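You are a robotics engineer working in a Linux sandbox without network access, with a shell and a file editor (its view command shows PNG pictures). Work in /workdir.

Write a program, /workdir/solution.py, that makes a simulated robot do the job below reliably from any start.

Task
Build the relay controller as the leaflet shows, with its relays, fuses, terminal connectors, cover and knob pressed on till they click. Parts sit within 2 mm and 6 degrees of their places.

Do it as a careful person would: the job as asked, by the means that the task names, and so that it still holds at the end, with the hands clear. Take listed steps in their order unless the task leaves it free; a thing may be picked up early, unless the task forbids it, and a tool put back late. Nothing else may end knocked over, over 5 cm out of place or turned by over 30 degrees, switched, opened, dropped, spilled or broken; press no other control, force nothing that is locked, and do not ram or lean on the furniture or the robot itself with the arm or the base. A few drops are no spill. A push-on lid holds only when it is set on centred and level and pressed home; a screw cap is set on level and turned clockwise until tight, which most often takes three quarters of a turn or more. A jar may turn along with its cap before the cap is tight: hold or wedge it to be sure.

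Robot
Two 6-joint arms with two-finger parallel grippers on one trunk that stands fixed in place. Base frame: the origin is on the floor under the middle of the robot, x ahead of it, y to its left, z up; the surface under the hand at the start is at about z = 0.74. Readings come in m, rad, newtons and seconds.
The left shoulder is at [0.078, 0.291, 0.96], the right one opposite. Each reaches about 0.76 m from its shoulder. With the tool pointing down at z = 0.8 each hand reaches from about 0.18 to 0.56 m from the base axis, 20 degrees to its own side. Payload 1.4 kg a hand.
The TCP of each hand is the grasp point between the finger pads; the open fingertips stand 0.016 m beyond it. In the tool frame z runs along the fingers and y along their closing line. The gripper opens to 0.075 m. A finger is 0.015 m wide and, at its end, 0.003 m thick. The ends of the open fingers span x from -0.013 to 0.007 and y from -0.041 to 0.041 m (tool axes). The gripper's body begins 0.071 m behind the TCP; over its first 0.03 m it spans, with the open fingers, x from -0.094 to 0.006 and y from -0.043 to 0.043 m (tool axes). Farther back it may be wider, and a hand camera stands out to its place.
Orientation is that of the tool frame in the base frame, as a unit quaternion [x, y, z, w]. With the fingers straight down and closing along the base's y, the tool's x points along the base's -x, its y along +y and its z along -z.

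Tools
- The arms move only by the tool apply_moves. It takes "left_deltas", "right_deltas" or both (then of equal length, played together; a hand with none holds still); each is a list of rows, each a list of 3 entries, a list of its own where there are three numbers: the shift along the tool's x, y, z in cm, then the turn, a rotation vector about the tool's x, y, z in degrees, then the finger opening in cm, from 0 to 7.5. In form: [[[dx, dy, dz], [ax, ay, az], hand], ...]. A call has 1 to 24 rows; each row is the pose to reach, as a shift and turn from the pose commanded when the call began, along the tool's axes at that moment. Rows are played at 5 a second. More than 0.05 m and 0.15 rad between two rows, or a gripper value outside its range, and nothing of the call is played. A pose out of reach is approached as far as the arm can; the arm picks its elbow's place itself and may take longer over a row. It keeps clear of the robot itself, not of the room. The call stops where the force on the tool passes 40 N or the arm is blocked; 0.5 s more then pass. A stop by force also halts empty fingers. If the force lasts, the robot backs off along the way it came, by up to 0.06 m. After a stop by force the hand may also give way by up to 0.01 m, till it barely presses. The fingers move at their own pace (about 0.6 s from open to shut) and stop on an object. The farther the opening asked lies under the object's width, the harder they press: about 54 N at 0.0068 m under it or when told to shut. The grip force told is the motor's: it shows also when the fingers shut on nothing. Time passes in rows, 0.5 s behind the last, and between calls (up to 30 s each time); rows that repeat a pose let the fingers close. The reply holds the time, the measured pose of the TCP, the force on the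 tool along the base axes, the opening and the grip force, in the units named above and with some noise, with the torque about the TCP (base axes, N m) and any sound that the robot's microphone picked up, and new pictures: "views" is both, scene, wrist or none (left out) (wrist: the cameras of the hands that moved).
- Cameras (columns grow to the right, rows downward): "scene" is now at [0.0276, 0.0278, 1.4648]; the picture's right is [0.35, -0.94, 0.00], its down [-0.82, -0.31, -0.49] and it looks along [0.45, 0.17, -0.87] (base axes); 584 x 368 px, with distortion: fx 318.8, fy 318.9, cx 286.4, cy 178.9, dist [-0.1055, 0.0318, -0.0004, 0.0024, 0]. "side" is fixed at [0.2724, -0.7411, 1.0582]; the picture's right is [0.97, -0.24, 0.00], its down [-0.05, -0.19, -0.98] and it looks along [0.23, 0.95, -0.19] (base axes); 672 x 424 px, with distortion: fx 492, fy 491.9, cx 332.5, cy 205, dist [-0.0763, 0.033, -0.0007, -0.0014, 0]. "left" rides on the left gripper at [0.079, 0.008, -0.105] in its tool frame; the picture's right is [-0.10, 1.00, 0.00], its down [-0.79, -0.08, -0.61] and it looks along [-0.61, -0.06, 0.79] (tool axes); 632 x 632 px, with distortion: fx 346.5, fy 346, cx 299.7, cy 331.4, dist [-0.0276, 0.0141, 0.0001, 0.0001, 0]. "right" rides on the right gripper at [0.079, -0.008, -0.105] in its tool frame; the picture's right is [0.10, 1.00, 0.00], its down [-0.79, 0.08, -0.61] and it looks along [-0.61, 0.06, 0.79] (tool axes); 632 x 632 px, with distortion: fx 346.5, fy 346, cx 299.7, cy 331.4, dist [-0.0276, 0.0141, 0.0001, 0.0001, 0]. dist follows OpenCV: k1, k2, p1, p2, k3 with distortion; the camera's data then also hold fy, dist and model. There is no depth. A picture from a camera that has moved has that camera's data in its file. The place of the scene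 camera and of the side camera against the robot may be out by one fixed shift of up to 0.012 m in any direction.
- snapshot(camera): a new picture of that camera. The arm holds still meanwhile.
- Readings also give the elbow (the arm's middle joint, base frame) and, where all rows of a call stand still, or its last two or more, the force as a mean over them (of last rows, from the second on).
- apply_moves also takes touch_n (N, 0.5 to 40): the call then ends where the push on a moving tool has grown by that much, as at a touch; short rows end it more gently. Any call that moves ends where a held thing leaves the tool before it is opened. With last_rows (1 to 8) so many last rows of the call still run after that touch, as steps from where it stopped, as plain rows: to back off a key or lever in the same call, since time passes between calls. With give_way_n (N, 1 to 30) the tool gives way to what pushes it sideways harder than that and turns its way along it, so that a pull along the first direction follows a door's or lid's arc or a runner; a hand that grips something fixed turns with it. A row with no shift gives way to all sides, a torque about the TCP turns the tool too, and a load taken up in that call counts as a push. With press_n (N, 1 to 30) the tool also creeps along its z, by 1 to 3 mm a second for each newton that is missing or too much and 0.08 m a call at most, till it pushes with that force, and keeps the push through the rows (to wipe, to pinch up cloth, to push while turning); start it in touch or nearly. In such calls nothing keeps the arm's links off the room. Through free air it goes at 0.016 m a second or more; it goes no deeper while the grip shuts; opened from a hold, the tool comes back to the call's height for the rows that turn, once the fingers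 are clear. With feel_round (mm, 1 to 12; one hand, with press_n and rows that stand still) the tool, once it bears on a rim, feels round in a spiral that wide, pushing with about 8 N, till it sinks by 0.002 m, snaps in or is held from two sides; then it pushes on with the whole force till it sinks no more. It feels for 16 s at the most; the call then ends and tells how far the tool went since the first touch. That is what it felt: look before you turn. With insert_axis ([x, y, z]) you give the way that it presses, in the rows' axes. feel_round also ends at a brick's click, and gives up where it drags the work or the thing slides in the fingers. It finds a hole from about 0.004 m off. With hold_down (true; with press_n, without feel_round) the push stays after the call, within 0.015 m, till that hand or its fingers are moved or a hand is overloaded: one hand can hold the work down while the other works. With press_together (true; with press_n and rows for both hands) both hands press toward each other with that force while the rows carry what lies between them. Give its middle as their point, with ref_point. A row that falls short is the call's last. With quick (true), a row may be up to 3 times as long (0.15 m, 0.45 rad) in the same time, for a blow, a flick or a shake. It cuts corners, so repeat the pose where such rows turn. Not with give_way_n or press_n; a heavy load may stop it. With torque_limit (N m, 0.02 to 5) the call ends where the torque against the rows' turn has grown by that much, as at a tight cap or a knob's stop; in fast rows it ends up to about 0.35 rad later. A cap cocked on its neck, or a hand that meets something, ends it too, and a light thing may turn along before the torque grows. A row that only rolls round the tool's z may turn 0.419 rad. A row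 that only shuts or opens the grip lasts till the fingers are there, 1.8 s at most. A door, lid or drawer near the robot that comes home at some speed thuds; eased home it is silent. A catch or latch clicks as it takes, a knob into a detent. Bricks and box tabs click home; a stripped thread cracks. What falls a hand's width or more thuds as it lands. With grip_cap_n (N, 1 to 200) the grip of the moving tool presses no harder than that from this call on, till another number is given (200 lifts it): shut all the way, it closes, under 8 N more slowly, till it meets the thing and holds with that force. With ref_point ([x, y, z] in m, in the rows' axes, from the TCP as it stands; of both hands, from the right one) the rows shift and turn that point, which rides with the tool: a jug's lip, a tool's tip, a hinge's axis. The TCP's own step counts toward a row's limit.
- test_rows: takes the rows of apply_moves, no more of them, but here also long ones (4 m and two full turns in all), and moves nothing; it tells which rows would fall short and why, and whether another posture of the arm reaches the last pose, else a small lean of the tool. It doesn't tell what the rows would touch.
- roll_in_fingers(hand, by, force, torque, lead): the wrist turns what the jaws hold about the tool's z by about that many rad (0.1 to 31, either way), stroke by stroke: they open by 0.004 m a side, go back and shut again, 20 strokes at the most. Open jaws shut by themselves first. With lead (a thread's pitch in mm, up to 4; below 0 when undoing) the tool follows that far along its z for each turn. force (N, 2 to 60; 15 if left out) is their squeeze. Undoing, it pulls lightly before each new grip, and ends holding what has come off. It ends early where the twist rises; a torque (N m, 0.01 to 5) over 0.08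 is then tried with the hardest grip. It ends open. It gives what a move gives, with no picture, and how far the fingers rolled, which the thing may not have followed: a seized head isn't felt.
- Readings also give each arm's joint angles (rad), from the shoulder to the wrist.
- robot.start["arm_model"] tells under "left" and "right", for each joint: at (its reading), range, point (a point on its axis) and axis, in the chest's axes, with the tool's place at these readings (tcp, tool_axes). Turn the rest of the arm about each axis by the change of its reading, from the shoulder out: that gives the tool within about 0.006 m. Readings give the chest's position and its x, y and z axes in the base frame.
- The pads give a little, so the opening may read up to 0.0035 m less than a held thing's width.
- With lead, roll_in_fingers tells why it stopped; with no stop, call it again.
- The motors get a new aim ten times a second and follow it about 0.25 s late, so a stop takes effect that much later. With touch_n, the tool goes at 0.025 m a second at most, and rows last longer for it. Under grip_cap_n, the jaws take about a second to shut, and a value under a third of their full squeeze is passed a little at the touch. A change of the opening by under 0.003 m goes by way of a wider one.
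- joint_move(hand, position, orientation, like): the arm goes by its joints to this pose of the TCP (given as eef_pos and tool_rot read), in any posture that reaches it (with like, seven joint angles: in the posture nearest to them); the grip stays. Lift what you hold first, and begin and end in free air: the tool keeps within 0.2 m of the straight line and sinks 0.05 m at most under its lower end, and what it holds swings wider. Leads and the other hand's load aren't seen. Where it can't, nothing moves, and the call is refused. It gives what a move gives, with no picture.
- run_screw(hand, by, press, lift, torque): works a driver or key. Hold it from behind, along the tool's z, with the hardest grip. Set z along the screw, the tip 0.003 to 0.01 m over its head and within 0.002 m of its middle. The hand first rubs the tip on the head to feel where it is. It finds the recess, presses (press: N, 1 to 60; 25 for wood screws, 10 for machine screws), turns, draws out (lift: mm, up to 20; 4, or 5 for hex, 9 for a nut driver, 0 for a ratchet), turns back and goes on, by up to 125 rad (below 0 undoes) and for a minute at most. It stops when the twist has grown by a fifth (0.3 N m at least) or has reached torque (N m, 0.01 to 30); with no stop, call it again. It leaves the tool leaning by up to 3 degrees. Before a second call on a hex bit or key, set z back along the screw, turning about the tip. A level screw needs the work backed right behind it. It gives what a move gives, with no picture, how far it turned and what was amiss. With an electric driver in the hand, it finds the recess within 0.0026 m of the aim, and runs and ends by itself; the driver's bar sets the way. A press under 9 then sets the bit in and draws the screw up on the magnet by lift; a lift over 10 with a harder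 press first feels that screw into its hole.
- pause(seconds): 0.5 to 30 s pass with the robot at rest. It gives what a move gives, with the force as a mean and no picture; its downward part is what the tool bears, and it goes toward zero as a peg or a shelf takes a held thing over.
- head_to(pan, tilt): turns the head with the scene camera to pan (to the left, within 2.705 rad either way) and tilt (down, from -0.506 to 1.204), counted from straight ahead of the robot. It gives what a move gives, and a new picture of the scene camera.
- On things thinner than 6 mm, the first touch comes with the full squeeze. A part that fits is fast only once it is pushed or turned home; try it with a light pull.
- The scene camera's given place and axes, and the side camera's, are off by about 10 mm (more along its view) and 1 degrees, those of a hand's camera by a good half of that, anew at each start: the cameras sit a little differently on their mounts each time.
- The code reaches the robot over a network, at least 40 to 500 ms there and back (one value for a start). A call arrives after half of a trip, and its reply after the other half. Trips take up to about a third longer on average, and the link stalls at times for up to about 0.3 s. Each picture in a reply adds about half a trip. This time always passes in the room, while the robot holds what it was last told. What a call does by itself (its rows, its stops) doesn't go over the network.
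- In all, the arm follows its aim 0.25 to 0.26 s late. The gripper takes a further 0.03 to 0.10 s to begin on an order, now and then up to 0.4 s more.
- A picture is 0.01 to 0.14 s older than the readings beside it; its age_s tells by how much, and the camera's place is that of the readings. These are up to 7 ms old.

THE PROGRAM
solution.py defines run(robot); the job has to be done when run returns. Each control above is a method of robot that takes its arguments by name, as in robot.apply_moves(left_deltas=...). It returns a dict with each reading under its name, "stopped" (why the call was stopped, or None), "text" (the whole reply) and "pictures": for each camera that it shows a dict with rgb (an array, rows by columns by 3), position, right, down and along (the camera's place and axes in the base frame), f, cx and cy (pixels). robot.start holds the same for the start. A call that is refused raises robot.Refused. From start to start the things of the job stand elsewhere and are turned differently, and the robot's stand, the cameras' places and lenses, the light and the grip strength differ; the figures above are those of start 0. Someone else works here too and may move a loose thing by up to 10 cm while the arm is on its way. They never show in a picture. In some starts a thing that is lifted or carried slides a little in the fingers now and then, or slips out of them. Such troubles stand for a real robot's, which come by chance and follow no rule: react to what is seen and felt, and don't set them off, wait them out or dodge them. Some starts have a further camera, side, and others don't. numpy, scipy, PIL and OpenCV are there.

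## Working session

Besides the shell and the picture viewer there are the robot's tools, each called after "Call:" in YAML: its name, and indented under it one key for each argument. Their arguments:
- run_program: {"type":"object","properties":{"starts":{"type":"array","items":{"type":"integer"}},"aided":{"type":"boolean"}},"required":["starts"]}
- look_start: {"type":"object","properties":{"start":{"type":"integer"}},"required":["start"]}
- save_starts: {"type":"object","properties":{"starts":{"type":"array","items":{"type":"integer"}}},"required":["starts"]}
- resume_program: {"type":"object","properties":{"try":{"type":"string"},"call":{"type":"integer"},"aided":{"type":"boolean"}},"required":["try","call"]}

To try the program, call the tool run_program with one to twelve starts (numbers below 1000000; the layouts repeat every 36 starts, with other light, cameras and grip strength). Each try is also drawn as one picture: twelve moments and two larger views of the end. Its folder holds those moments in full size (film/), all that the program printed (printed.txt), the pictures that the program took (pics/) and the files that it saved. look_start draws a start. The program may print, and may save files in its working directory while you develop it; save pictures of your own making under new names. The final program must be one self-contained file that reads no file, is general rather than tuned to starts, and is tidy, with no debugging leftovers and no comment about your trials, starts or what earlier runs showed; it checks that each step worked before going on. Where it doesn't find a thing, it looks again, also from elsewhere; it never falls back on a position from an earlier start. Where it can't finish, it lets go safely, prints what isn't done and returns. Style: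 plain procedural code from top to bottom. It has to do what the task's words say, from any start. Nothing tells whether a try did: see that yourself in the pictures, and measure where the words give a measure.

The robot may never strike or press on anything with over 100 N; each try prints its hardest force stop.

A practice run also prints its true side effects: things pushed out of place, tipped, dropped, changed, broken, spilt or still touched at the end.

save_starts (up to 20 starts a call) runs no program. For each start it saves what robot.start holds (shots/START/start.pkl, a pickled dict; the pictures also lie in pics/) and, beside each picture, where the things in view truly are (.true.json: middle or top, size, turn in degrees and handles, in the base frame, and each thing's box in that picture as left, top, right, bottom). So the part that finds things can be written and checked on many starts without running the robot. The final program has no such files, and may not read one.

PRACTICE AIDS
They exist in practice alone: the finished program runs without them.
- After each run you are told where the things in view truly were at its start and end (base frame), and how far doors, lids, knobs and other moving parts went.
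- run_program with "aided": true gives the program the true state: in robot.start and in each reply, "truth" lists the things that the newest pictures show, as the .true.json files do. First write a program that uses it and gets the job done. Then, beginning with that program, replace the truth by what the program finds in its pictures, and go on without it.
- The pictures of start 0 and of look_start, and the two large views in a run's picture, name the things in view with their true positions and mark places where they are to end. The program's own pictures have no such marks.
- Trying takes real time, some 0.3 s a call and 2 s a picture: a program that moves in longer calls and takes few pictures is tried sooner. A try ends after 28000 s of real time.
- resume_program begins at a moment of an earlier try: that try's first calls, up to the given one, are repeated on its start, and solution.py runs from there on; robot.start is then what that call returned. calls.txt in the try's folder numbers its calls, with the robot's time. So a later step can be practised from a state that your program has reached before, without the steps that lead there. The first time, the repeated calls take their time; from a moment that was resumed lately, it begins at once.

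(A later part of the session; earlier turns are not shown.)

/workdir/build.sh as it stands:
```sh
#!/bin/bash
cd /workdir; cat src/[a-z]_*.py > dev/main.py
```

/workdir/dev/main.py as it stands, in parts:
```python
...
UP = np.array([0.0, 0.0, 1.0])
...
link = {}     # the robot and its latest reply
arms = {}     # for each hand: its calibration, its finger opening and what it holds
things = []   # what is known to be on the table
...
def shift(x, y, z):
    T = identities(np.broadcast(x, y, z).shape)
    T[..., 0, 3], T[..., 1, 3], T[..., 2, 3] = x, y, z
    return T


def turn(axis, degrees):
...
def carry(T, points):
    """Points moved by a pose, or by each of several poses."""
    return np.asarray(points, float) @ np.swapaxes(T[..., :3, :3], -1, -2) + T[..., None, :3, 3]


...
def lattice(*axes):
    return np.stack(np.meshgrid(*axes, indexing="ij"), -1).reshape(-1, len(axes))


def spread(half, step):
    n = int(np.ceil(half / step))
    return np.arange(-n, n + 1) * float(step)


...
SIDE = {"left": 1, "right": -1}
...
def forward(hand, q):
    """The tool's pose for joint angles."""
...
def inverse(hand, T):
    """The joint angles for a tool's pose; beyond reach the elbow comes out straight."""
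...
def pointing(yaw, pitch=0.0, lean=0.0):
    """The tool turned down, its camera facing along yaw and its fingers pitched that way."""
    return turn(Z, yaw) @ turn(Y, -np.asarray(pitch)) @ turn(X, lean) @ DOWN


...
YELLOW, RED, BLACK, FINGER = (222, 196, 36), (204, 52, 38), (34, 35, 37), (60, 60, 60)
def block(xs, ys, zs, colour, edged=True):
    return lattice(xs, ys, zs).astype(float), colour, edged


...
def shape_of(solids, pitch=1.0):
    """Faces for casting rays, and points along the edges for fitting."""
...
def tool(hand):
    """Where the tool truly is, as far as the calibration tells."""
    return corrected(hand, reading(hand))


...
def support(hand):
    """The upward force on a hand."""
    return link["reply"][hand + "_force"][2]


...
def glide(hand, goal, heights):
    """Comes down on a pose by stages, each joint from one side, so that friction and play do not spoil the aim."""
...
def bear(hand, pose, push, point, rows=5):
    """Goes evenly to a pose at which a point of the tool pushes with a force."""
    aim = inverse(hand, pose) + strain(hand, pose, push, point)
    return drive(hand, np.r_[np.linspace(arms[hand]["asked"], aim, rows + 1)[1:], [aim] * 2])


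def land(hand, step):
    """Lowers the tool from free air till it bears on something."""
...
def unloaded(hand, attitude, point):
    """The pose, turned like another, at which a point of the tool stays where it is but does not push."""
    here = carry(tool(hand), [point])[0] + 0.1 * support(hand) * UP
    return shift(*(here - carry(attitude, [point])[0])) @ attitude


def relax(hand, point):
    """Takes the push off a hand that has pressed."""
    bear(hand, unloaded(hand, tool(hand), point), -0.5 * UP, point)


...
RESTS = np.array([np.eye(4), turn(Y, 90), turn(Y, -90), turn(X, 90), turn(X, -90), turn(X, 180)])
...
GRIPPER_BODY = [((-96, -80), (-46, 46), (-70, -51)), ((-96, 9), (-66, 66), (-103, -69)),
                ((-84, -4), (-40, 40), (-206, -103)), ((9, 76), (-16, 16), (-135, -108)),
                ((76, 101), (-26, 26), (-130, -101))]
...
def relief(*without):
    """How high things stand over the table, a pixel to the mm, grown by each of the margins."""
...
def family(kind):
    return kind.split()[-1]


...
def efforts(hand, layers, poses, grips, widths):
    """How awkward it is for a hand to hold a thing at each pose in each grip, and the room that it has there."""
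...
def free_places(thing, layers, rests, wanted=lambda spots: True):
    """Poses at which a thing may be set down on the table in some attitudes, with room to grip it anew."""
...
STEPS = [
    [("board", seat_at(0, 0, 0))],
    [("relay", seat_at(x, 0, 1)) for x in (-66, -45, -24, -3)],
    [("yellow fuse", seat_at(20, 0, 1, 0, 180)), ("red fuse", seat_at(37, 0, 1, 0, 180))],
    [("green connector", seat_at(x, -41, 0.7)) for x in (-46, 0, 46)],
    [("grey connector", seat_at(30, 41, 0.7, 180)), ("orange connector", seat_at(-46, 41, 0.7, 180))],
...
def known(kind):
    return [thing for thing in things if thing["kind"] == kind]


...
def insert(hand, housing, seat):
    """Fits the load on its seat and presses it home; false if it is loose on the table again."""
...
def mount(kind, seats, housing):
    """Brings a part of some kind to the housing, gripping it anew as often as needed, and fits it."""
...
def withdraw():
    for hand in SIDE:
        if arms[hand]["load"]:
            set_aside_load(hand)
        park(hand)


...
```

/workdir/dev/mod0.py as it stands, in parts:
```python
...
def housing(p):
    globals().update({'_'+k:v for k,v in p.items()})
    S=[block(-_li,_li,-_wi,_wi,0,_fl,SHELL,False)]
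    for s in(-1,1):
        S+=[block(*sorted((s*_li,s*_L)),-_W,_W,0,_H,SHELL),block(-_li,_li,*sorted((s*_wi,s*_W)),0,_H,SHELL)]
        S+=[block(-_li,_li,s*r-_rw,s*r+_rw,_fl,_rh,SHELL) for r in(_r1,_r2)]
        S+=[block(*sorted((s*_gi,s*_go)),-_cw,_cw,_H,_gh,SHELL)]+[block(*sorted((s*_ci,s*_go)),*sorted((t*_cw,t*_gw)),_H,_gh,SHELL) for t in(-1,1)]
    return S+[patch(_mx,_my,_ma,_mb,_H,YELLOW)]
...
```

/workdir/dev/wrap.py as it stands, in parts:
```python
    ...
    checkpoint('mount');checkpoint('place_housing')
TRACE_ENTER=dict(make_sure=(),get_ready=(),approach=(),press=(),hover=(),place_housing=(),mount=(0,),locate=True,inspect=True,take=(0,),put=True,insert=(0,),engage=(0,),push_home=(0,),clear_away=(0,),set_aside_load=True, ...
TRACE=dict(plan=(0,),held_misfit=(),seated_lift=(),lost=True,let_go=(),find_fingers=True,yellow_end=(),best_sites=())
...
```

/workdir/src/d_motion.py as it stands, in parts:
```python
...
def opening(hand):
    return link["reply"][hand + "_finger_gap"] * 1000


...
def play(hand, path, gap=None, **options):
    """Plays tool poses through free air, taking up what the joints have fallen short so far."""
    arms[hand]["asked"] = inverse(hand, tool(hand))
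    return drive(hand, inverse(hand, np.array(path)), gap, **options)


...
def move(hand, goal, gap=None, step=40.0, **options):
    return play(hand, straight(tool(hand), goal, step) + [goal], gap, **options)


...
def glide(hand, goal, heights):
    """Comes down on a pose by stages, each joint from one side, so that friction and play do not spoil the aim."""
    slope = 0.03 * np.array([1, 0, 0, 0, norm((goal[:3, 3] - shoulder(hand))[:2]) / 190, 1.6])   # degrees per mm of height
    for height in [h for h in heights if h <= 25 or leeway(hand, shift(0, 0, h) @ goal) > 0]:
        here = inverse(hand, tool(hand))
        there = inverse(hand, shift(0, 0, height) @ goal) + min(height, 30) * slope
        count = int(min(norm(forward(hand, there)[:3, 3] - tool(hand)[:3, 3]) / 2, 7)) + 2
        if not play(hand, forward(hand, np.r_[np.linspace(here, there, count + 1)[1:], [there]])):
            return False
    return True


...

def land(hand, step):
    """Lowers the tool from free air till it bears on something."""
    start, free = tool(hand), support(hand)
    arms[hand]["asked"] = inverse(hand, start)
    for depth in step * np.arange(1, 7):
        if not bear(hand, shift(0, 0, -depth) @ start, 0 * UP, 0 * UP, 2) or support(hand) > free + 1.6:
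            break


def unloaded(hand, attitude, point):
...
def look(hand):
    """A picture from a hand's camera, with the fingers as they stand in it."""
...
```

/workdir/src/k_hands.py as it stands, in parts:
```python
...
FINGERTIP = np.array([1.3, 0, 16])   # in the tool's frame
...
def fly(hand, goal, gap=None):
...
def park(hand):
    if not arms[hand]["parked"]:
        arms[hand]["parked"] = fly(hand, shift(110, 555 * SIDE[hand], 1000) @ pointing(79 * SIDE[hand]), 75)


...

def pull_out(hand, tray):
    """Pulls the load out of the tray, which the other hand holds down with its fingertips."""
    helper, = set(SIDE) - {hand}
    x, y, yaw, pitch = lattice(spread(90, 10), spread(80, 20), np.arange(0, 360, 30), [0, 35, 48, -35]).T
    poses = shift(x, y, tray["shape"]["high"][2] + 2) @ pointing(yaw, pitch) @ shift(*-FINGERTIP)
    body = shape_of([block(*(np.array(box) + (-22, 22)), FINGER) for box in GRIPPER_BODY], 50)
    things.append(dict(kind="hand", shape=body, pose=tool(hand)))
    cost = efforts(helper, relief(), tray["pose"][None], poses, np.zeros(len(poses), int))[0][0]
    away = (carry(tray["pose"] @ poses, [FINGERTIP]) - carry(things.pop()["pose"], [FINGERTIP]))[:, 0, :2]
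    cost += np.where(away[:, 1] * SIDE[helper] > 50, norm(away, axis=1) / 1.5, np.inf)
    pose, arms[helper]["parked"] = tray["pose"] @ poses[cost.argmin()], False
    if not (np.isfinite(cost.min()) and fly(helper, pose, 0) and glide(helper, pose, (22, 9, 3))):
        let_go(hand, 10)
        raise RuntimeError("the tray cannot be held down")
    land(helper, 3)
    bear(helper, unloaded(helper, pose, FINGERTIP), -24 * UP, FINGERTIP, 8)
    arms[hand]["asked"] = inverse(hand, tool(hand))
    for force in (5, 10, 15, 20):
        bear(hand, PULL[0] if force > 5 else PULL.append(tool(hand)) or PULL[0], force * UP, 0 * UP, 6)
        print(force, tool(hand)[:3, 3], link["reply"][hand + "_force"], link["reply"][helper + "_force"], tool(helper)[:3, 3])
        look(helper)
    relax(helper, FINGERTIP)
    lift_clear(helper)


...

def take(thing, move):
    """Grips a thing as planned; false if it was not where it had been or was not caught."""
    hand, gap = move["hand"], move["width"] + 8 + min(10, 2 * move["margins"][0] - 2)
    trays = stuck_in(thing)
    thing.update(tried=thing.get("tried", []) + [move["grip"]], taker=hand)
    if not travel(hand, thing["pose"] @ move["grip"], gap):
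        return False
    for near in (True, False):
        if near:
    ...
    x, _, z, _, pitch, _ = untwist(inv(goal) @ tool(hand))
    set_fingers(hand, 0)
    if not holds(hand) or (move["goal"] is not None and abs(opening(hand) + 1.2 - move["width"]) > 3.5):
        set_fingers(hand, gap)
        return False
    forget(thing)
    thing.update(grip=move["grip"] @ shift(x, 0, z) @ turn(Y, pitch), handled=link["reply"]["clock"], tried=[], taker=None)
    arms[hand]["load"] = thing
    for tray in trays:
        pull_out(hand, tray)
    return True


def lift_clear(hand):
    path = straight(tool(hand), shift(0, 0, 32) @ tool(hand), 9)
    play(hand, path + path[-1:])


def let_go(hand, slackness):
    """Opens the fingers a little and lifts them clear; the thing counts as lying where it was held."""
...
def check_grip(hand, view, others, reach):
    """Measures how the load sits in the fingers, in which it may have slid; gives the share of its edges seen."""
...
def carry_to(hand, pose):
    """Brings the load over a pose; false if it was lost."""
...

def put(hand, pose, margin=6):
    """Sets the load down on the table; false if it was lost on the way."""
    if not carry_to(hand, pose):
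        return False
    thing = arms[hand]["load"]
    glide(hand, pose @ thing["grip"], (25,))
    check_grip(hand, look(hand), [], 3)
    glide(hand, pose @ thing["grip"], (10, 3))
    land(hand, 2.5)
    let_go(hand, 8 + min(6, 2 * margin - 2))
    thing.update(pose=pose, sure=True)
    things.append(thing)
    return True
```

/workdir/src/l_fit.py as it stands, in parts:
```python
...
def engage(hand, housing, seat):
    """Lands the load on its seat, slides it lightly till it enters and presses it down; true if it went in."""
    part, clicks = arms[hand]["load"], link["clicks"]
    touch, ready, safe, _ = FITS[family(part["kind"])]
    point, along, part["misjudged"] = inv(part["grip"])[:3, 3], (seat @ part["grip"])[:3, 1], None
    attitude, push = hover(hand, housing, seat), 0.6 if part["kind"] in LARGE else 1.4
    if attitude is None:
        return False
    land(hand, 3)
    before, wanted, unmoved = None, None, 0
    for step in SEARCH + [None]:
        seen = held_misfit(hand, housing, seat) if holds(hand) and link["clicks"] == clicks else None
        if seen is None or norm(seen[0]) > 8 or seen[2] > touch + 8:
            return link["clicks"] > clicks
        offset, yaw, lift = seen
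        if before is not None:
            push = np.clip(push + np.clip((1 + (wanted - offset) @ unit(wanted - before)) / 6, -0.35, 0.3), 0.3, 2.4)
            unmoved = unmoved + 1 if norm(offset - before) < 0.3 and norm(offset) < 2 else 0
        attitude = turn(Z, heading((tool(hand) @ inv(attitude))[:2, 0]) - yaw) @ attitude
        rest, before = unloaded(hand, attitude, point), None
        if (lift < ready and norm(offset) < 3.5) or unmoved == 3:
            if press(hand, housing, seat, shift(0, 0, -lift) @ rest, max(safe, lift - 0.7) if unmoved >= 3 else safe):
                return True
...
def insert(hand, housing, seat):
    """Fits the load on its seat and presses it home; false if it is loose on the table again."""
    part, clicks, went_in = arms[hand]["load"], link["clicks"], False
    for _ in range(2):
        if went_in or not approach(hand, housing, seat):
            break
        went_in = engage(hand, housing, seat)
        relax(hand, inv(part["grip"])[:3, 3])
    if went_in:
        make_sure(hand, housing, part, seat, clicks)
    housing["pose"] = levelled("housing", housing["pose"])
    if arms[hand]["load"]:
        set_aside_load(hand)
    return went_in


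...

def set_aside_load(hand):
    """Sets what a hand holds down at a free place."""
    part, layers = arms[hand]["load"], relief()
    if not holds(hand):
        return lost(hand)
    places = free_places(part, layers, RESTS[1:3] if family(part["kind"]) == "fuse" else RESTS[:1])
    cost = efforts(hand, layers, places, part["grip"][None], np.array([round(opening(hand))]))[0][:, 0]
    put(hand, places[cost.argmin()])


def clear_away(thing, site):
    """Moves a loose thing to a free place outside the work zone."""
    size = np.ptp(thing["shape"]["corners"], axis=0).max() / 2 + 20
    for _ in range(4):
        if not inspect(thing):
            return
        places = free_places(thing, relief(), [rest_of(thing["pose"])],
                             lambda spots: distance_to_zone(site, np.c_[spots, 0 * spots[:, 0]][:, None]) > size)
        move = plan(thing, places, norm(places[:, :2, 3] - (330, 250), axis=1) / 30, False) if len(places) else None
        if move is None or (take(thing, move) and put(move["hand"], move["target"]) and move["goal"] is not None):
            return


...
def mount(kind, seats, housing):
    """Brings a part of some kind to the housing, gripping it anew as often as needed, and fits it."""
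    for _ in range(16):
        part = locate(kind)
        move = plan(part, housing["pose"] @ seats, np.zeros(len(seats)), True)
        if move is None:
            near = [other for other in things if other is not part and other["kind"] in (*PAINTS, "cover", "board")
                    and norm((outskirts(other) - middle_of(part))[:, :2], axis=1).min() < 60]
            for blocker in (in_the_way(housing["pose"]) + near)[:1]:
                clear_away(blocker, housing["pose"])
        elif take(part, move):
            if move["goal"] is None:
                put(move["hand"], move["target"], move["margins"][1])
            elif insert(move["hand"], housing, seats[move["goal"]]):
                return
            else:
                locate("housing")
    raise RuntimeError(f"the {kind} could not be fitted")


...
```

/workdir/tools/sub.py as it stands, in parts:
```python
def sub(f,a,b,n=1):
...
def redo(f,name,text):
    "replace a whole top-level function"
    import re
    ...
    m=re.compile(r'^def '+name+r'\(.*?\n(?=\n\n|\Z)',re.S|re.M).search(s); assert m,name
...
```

```bash
cd /workdir && python - <<'E'
import re
p='src/k_hands.py';s=open(p).read()
a=s.index('def pull_out(');b=s.index('def take(')
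new='''def touch_tray(helper, tray, hand):
    """Sets the shut fingertips of a helping hand on the tray, clear of the other hand; gives that pose, or None."""
    x, y, yaw, pitch = lattice(spread(90, 10), spread(80, 20), np.arange(0, 360, 30), [0, 35, 48, -35]).T
    poses = shift(x, y, tray["shape"]["high"][2] + 2) @ pointing(yaw, pitch) @ shift(*-FINGERTIP)
    body = shape_of([block(*(np.array(box) + (-22, 22)), FINGER) for box in GRIPPER_BODY], 50)
    things.append(dict(kind="hand", shape=body, pose=tool(hand)))
    cost = efforts(helper, relief(), tray["pose"][None], poses, np.zeros(len(poses), int))[0][0]
    away = (carry(tray["pose"] @ poses, [FINGERTIP]) - carry(things.pop()["pose"], [FINGERTIP]))[:, 0, :2]
    cost += np.where(away[:, 1] * SIDE[helper] > 50, norm(away, axis=1) / 1.5, np.inf)
    pose, arms[helper]["parked"] = tray["pose"] @ poses[cost.argmin()], False
    if not (np.isfinite(cost.min()) and fly(helper, pose, 0) and glide(helper, pose, (22, 9, 3))):
        return None
    land(helper, 3)
    return pose


def work_loose(hand, tray):
    """Rocks the load out of the tray while the other hand holds that down; false if it stays fast."""
    helper, = set(SIDE) - {hand}
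    grip, hold, free = arms[hand]["load"]["grip"], touch_tray(helper, tray, hand), False
    start, arms[hand]["asked"] = tool(hand) @ inv(grip), inverse(hand, tool(hand))
    if hold is None:
        return False
    for stroke in range(24):
        if support(helper) < 14:
            arms[helper]["asked"] = inverse(helper, tool(helper))
            bear(helper, unloaded(helper, hold, FINGERTIP), -24 * UP, FINGERTIP, 8)
        bear(hand, start @ turn(X, 14 * (-1) ** stroke) @ grip, 7 * UP, FINGERTIP, 8)
        free = (tool(hand) @ inv(grip) - start)[2, 3] > 14 and support(helper) >= 14
        if free:
            break
    bear(hand, shift(0, 0, 30 * free) @ start @ grip, 0 * UP, FINGERTIP)
    relax(helper, FINGERTIP)
    lift_clear(helper)
    return free


'''
s=s[:a]+new+s[b:]
s=s.replace('''    for tray in trays:
        pull_out(hand, tray)
    return True
''','''    if trays and not work_loose(hand, trays[0]):
        things.append(let_go(hand, 10))
    return arms[hand]["load"] is not None
''')
open(p,'w').write(s)
p='dev/wrap.py';s=open(p).read()
s=s.replace("TRACE_ENTER=dict(make_sure=(),","TRACE_ENTER=dict(work_loose=(),touch_tray=(),make_sure=(),")
open(p,'w').write(s)
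E
./build.sh; cat > solution.py <<'E'
import sys; sys.path.insert(0,'/workdir/dev')
import wrap
def then(robot):
    M=wrap.M; M.mount(*M.STEPS[0][0], M.known('housing')[0]); M.withdraw()
def run(robot): wrap.run(robot,resume=('031_start137',441),then=then)
E
```

```text
(no output)
```

Call:
resume_program:
  try: "031_start137"
  call: 441
  aided: true

```text
start 137: the program ran to its end; ended at 1113 s after 123 calls; force stops 0; side effects: none; picture: runs/039_start137/film.png
truly, at the start (base frame, m): grey controller housing middle [0.441, 0.105, 0.751], turned -98.0 degrees; green controller board middle [0.356, 0.436, 0.768], turned -114.0 degrees; blue plug-in relay middle [0.541, 0.091, 0.756], turned -71.0 degrees; blue plug-in relay middle [0.583, 0.01, 0.756], turned -66.0 degrees; blue plug-in relay middle [0.288, -0.216, 0.756], turned 25.0 degrees; blue plug-in relay middle [0.273, -0.271, 0.756], turned -94.0 degrees; yellow blade fuse middle [0.443, -0.098, 0.761], turned 180.0 degrees; red blade fuse middle [0.541, -0.052, 0.744], turned -142.0 degrees; green terminal connector middle [0.335, 0.166, 0.752], turned 138.0 degrees; green terminal connector middle [0.294, -0.065, 0.752], turned 71.0 degrees; green terminal connector middle [0.536, 0.027, 0.752], turned -161.0 degrees; orange terminal connector middle [0.263, -0.105, 0.752], turned -164.0 degrees; grey terminal connector middle [0.611, -0.306, 0.752], turned 173.0 degrees; grey controller cover middle [0.492, 0.367, 0.758], turned -93.0 degrees; black knob middle [0.594, 0.356, 0.748], turned -36.0 degrees; white parts tray middle [0.43, -0.2, 0.746], turned -90.0 degrees
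truly, at the end (base frame, m): grey controller housing middle [0.389, 0.074, 0.751], turned 54.0 degrees; green controller board middle [0.389, 0.074, 0.777], turned 54.0 degrees; blue plug-in relay middle [0.351, 0.021, 0.768], turned 54.0 degrees; blue plug-in relay middle [0.375, 0.055, 0.768], turned 54.0 degrees; blue plug-in relay middle [0.363, 0.037, 0.768], turned 54.0 degrees; blue plug-in relay middle [0.388, 0.072, 0.768], turned 54.0 degrees; yellow blade fuse middle [0.401, 0.09, 0.766], turned 54.0 degrees; red blade fuse middle [0.541, -0.052, 0.744], turned -142.0 degrees; green terminal connector middle [0.335, 0.166, 0.752], turned 138.0 degrees; green terminal connector middle [0.294, -0.065, 0.752], turned 71.0 degrees; green terminal connector middle [0.536, 0.027, 0.752], turned -161.0 degrees; orange terminal connector middle [0.263, -0.105, 0.752], turned -164.0 degrees; grey terminal connector middle [0.611, -0.306, 0.752], turned 173.0 degrees; grey controller cover middle [0.492, 0.367, 0.758], turned -93.0 degrees; black knob middle [0.594, 0.356, 0.748], turned -36.0 degrees
calls 564 clock 1112.5 cpu 10
```

```bash
cd /workdir && python tools/lg.py 039_start137 | sed -e 's/HEARD: SNAP \[[^]]*\]/SNAP/g' -e 's/,-\?0°//g' | cut -c1-300 | head -30; grep -n "work_loose\|touch_tray\|!!" runs/039_start137/log.txt | head; sed -n 14,42p runs/039_start137/moves.txt | cut -c1-130
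```

```text
#442 856s mount yellow fuse: iy.94 ✗446 iy.65 [l9 c79 via 391,466,740 y-120] TAK451 .57 PUT481 .41 iy.82 [l29 c86 via 407,588,744 y-30 rest2] TAK497 .70 PUT505 .60 iy.87 [l29 c52] TAK517 .76 APP525 .73 .76 .77 ENG531 .67(-2.1,-0.9,z8.0) .61(0.3,0.3,z6.0) PRE543 .63(0.3,0.3,z6.0) .66 lift=5.64 PUSH_H
#562 1106s withdraw: END cpu 10
20: 460  901.4     work_loose 
21: 460  901.4       touch_tray 
83: 559 1100.2         !! {'heard': 'snap'} [ 0.  -2.1 17.7]
459 899.8 left rows 4 F[-2.5 -0.1  0.9] gap 27.0 pos [ 439.1 -114.1  785.6] 
460 901.4 left rows 4 F[-1.  -0.2  0.7] gap 8.2 pos [ 440.7 -114.7  783.6] 
461 906.2 right rows 17 F[-0.1 -0.5  0.9] gap 0.3 pos [ 419.3 -213.   841.4] 
462 908.9 right rows 10 F[ 0.1 -0.5  1.3] gap 0.3 pos [ 415.5 -209.8  787.8] 
463 911.3 right rows 9 F[-1.5  0.9  1. ] gap 0.3 pos [ 414.4 -211.7  773. ] 
464 912.8 right rows 4 F[0.2 0.4 0.3] gap 0.3 pos [ 417.7 -213.2  770. ] 
465 914.2 right rows 4 F[-0.4  0.5  1.8] gap 0.3 pos [ 418.3 -213.2  769.5] 
466 915.7 right rows 4 F[-0.6  0.5  2.7] gap 0.3 pos [ 418.3 -213.1  769.3] 
467 918.3 right rows 10 F[-0.1 -0.2 25.5] gap 0.3 pos [ 416.9 -215.7  764.2] 
468 921.0 left rows 10 F[ 1.3 -0.3 -3.6] gap 8.1 pos [ 443.8 -108.1  785.4] 
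469 923.6 left rows 10 F[-4.7  3.6 -6.1] gap 8.1 pos [ 443.4 -123.5  788. ] 
470 926.3 left rows 10 F[ 1.  -0.8 -3.7] gap 8.1 pos [ 444.1 -108.4  786.3] 
471 928.9 left rows 10 F[-4.7  5.1 -9.5] gap 8.1 pos [ 441.8 -124.4  789. ] 
472 931.6 left rows 10 F[ 0.9  0.6 -3. ] gap 8.1 pos [ 443.8 -108.9  787.2] 
473 934.3 left rows 10 F[-2.3  2.1 -4.7] gap 8.1 pos [ 443.  -123.5  786.9] 
474 936.9 left rows 10 F[ 1.3 -0.2 -3. ] gap 8.1 pos [ 443.9 -109.4  788.1] 
475 939.6 left rows 10 F[-3.9  4.1 -7.8] gap 8.1 pos [ 442.4 -125.9  791.7] 
476 942.2 left rows 10 F[ 2.2  0.3 -2.9] gap 8.1 pos [ 443.7 -109.5  789. ] 
477 944.9 left rows 10 F[-4.4  4.8 -7.8] gap 8.1 pos [ 442.6 -126.1  792.8] 
478 947.5 left rows 10 F[ 1.9 -1.2  0. ] gap 8.1 pos [ 461.8 -130.4  828.9] 
479 949.6 left rows 7 F[ 2.9 -2.7  0.2] gap 8.1 pos [ 441.7 -112.7  816.8] 
480 951.6 right rows 7 F[ 0.4 -0.1  3.9] gap 0.3 pos [ 418.5 -213.8  768.6] 
481 953.3 right rows 5 F[ 0.6 -0.7 -0.9] gap 0.3 pos [ 416.6 -214.1  790.6] 
482 954.8 right rows 4 F[-0.5  0.3 -0.6] gap 0.3 pos [ 414.1 -213.6  835.3] 
483 958.6 right rows 16 F[ 0.7 -2.3  0.3] gap 74.2 pos [ 108.4 -557.4 1008.7] 
484 964.0 left rows 24 F[ 0.6  1.2 -0.6] gap 8.1 pos [402.4 467.9 855.4] 
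485 966.7 left rows 10 F[ 0.5 -0.5  0.5] gap 8.1 pos [403.4 468.8 801.6] 
487 969.8 left rows 10 F[ 0.1  0.  -0.3] gap 8.1 pos [403.7 469.3 782.7] 
488 971.6 left rows 6 F[ 0.9 -0.1  0.9] gap 8.1 pos [403.6 468.8 775.6] 
```

```bash
cd /workdir && grep -l "lost " runs/*/log.txt | head -30; grep -h -B3 "lost " runs/03*/log.txt | cut -c1-170 | head -60; grep -h "leaves\|left the\|slip" runs/*/log.txt | cut -c1-200 | head
```

```text
runs/031_start112/log.txt
runs/031_start115/log.txt
runs/031_start139/log.txt
runs/036_start184/log.txt
runs/036_start207/log.txt
  37   85.5   = True  
  37   85.5   put left (399.1,610.8,740.0 y132.5)
  38   85.5     !! {'stopped': 'stopped in row 10 (left hand): the held thing left the tool; the commanded pose is now the measured one'} [-4.6 -0.2 -1.1]
  38   88.0     lost left -> None  
--
  68  133.2   insert left
  68  133.2     approach 
  69  133.2       !! {'stopped': 'stopped in row 10 (left hand): the held thing left the tool; the commanded pose is now the measured one'} [-2.9 -1.4 -0.3]
  69  135.8       lost left -> None  
--
  52  109.9   = True  
  52  109.9   put left (416.5,237.1,740.0 y80.0)
  53  109.9     !! {'stopped': 'stopped in row 24 (left hand): the held thing left the tool; the commanded pose is now the measured one', 'heard': 'thud'} [ 0.4 -0.9  0.1
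  53  115.8     lost left -> None  
--
  78  166.5   = True  
  78  166.5   put left (407.4,443.9,740.0 y112.5)
  79  166.5     !! {'stopped': 'stopped in row 14 (left hand): the held thing left the tool; the commanded pose is now the measured one'} [-1.6 -0.4  0.4]
  79  169.9     lost left -> None  
--
 285  509.9   insert left
 285  509.9     approach 
 286  509.9       !! {'stopped': 'stopped in row 11 (left hand): the held thing left the tool; the commanded pose is now the measured one'} [-0.3 -0.1  0. ]
 286  512.5       lost left -> None  
  38   85.5     !! {'stopped': 'stopped in row 10 (left hand): the held thing left the tool; the commanded pose is now the measured one'} [-4.6 -0.2 -1.1]
  69  133.2       !! {'stopped': 'stopped in row 10 (left hand): the held thing left the tool; the commanded pose is now the measured one'} [-2.9 -1.4 -0.3]
  53  109.9     !! {'stopped': 'stopped in row 24 (left hand): the held thing left the tool; the commanded pose is now the measured one', 'heard': 'thud'} [ 0.4 -0.9  0.1]
 417  790.3       !! {'stopped': 'stopped in row 10 (left hand): the held thing left the tool; the commanded pose is now the measured one'} [ 1.3 -0.2 -0.9]
 402  802.2       !! {'stopped': 'stopped in row 10 (left hand): the held thing left the tool; the commanded pose is now the measured one'} [1.6 0.4 0.3]
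  53  121.8     !! {'stopped': 'stopped in row 10 (left hand): the held thing left the tool; the commanded pose is now the measured one'} [ 0.6 -0.6 -0.2]
  79  166.5     !! {'stopped': 'stopped in row 14 (left hand): the held thing left the tool; the commanded pose is now the measured one'} [-1.6 -0.4  0.4]
  68  136.7       !! {'stopped': 'stopped in row 8 (left hand): the held thing left the tool; the commanded pose is now the measured one'} [-1.3  0.4 -1. ]
 286  509.9       !! {'stopped': 'stopped in row 11 (left hand): the held thing left the tool; the commanded pose is now the measured one'} [-0.3 -0.1  0. ]
```

```bash
cd /workdir && python - <<'E'
import glob,re,numpy as np
for f in sorted(glob.glob('runs/03[1-6]*/moves.txt')):
    F=[];
    for l in open(f):
        m=re.match(r'\d+ \S+ (\w+) rows \d+ F\[([^\]]*)\] gap (\S+) pos \[([^\]]*)\]',l)
        if not m: continue
        a=np.array(m[2].split(),float);p=np.array(m[4].split(),float)
        if p[2]>835 and p[2]<900: F.append(a[2])
    if len(F)>30: print(f[5:17],len(F),np.percentile(F,[0,5,50,95,100]).round(1),end=' | ')
E
```

```text
031_start108 35 [-2.8 -1.8 -0.3  0.6  1.1] | 031_start112 90 [-2.1 -1.2  0.   0.7  1.7] | 031_start115 54 [-1.9 -1.5 -0.3  0.7  0.7] | 031_start118 42 [-1.9 -1.5 -0.2  0.6  1.5] | 031_start137 60 [-3.3 -1.9 -0.1  1.   1.5] | 031_start139 74 [-3.  -2.2 -0.6  0.7 12.3] | 031_start142 53 [-1.8 -1.6 -0.1  1.9 25.7] | 032_start144 97 [-1.7 -1.4 -0.2  0.5  1.4] | 032_start148 141 [-2.4 -1.2 -0.2  0.9  1.9] | 032_start151 143 [-1.8 -1.4 -0.2  0.9  1.4] | 032_start154 88 [-2.3 -1.3 -0.2  0.7  1.1] | 032_start163 138 [-2.6 -1.3 -0.2  1.2  2.3] | 032_start171 68 [-4.2 -1.6 -0.   0.7  1.1] | 032_start175 156 [-2.9 -1.7 -0.2  0.8  1.5] | 036_start180 141 [-2.5 -1.4 -0.3  0.7  1.9] |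 036_start182 137 [-1.6 -1.3 -0.2  0.7  1.2] | 036_start184 138 [-2.4 -1.4 -0.2  0.7  1.2] | 036_start195 188 [-2.  -1.3 -0.1  0.9  1.4] | 036_start196 152 [-2.3 -1.3 -0.2  0.8  1.7] | 036_start199 156 [-1.8 -1.4 -0.3  0.8  1.7] | 036_start201 151 [-1.9 -1.2 -0.2  0.6  1.6] | 036_start207 155 [-1.8 -1.3 -0.2  0.7  1.2] | 036_start213 158 [-1.7 -1.3 -0.3  0.5  0.9] | 036_start214 125 [-2.5 -1.3 -0.2  0.7  1.3] | 
```

```bash
cd /workdir && python - <<'E'
import glob,re,numpy as np
out=[]
for f in sorted(glob.glob('runs/03[1-6]*/moves.txt')):
    R=[]
    for l in open(f):
        m=re.match(r'(\d+) \S+ (\w+) rows (\d+) F\[([^\]]*)\] gap (\S+) pos \[([^\]]*)\]',l)
        if m: R.append((int(m[1]),m[2],int(m[3]),np.array(m[4].split(),float),float(m[5]),np.array(m[6].split(),float)))
    for a,b in zip(R,R[1:]):
        if a[1]==b[1] and b[2]==4 and b[4]<a[4]-5 and b[5][2]<810: out.append((a[3][2],f[5:17],a[0]))
out.sort();print(len(out),np.percentile([o[0] for o in out],[0,50,90,95,99]),out[-12:])
E
```

```text
445 [-1.9    0.5    1.5    1.9    2.756] [(np.float64(2.4), '032_start148', 391), (np.float64(2.4), '032_start175', 447), (np.float64(2.4), '036_start182', 420), (np.float64(2.4), '036_start199', 457), (np.float64(2.6), '031_start142', 374), (np.float64(2.6), '036_start199', 386), (np.float64(2.7), '036_start195', 109), (np.float64(2.8), '036_start207', 730), (np.float64(3.2), '032_start144', 340), (np.float64(3.5), '032_start148', 216), (np.float64(5.6), '036_start184', 236), (np.float64(6.1), '031_start112', 228)]
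```

```bash
cd /workdir && python - <<'E'
import sys; sys.path.insert(0,'tools')
from sub import sub, redo
sub('src/d_motion.py','''        if not play(hand, forward(hand, np.r_[np.linspace(here, there, count + 1)[1:], [there]])):
''','''        if not play(hand, forward(hand, np.r_[np.linspace(here, there, count + 1)[1:], [there]])) or support(hand) > 9:
''')
redo('src/d_motion.py','land','''def land(hand, step):
    """Lowers the tool from free air by six steps at most; true if it has come to bear on something."""
    start, free = tool(hand), min(support(hand), 3)
    arms[hand]["asked"] = inverse(hand, start)
    for depth in step * np.arange(1, 7):
        if not bear(hand, shift(0, 0, -depth) @ start, 0 * UP, 0 * UP, 2) or support(hand) > free + 1.6:
            return True
    return False
''')
s=open('src/k_hands.py').read()
s=s[:s.index('def put(')]+'''def set_down(hand, pose, margin=6):
    """Sets the load down on the table; false if it was lost on the way or if the place is taken."""
    thing = arms[hand]["load"]
    if not (carry_to(hand, pose) and glide(hand, pose @ thing["grip"], (25,))):
        return False
    check_grip(hand, look(hand), [], 3)
    if not glide(hand, pose @ thing["grip"], (10, 3)):
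        return False
    land(hand, 2.5)
    let_go(hand, 8 + min(6, 2 * margin - 2))
    thing.update(pose=pose, sure=True)
    things.append(thing)
    return True


def set_aside_load(hand):
    """Sets what a hand holds, if anything, down at a free place."""
    part, layers = arms[hand]["load"], relief()
    if part is None:
        return
    places = free_places(part, layers, RESTS[1:3] if family(part["kind"]) == "fuse" else RESTS[:1])
    cost = efforts(hand, layers, places, part["grip"][None], np.array([round(opening(hand))]))[0][:, 0]
    while arms[hand]["load"]:
        if not np.isfinite(cost).any():
            raise RuntimeError(f"there is no room to set the {part['kind']} down")
        set_down(hand, places[cost.argmin()])
        cost[norm((places - places[cost.argmin()])[:, :2, 3], axis=1) < 60] = np.inf


def transfer(move):
    """Sets the load down as planned, or else anywhere; true if it is at the planned place."""
    done = set_down(move["hand"], move["target"], move["margins"][1])
    set_aside_load(move["hand"])
    return done
'''
open('src/k_hands.py','w').write(s)
f='src/l_fit.py'
s=open(f).read()
s=s[:s.index('def set_aside_load(')]+s[s.index('def clear_away('):]
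open(f,'w').write(s)
sub(f,'put(move["hand"], move["target"]) and move','transfer(move) and move')
sub(f,'            put(move["hand"], move["target"])\n','            transfer(move)\n')
sub(f,'put(move["hand"], move["target"], move["margins"][1])','transfer(move)')
sub(f,'''    if arms[hand]["load"]:
        set_aside_load(hand)
    return went_in''','''    set_aside_load(hand)
    return went_in''')
sub(f,'''        if arms[hand]["load"]:
            set_aside_load(hand)
        park(hand)''','''        set_aside_load(hand)
        park(hand)''')
sub(f,'''    land(hand, 3)
    aim = shift(0, 0, -1) @ unloaded(hand, housing["pose"] @ grip, FINGERTIP)
    for force in (22, 27, 32):
        if not bear(hand, aim, -force * UP, FINGERTIP, 7) or link["clicks"] > clicks:
            break
    relax(hand, FINGERTIP)
''','''    if land(hand, 3):
        aim = shift(0, 0, -1) @ unloaded(hand, housing["pose"] @ grip, FINGERTIP)
        for force in (22, 27, 32):
            if not bear(hand, aim, -force * UP, FINGERTIP, 7) or link["clicks"] > clicks:
                break
        relax(hand, FINGERTIP)
''')
sub('dev/wrap.py','put=True,','set_down=True,')
E
grep -n "put" tools/lg.py | head; grep -n "margins" src/*.py | cut -c1-170
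```

```text
16:    elif w[0] in('take','put','approach','engage','press'): cur+=f' {w[0][:3].upper()}{n}'
src/g_room.py:17:    """How high things stand over the table, a pixel to the mm, grown by each of the margins."""
src/h_plan.py:117:                        goal=target if target < count else None, margins=MARGINS[grades[hand, [count, target], grip]])
src/k_hands.py:251:    hand, gap = move["hand"], move["width"] + 8 + min(10, 2 * move["margins"][0] - 2)
src/l_fit.py:244:                put(move["hand"], move["target"], move["margins"][1])Traceback (most recent call last):
  File "<stdin>", line 3, in <module>
  File "/workdir/tools/sub.py", line 2, in sub
    f='/workdir/src/'+f.removesuffix('.py')+'.py'; s=open(f).read(); assert s.count(a)>=1,(f,a); assert n!=1 or s.count(a)==1,(f,a,s.count(a)); open(f,'w').write(s.replace(a,b))
                                                     ~~~~^^^
FileNotFoundError: [Errno 2] No such file or directory: '/workdir/src/src/d_motion.py'
```

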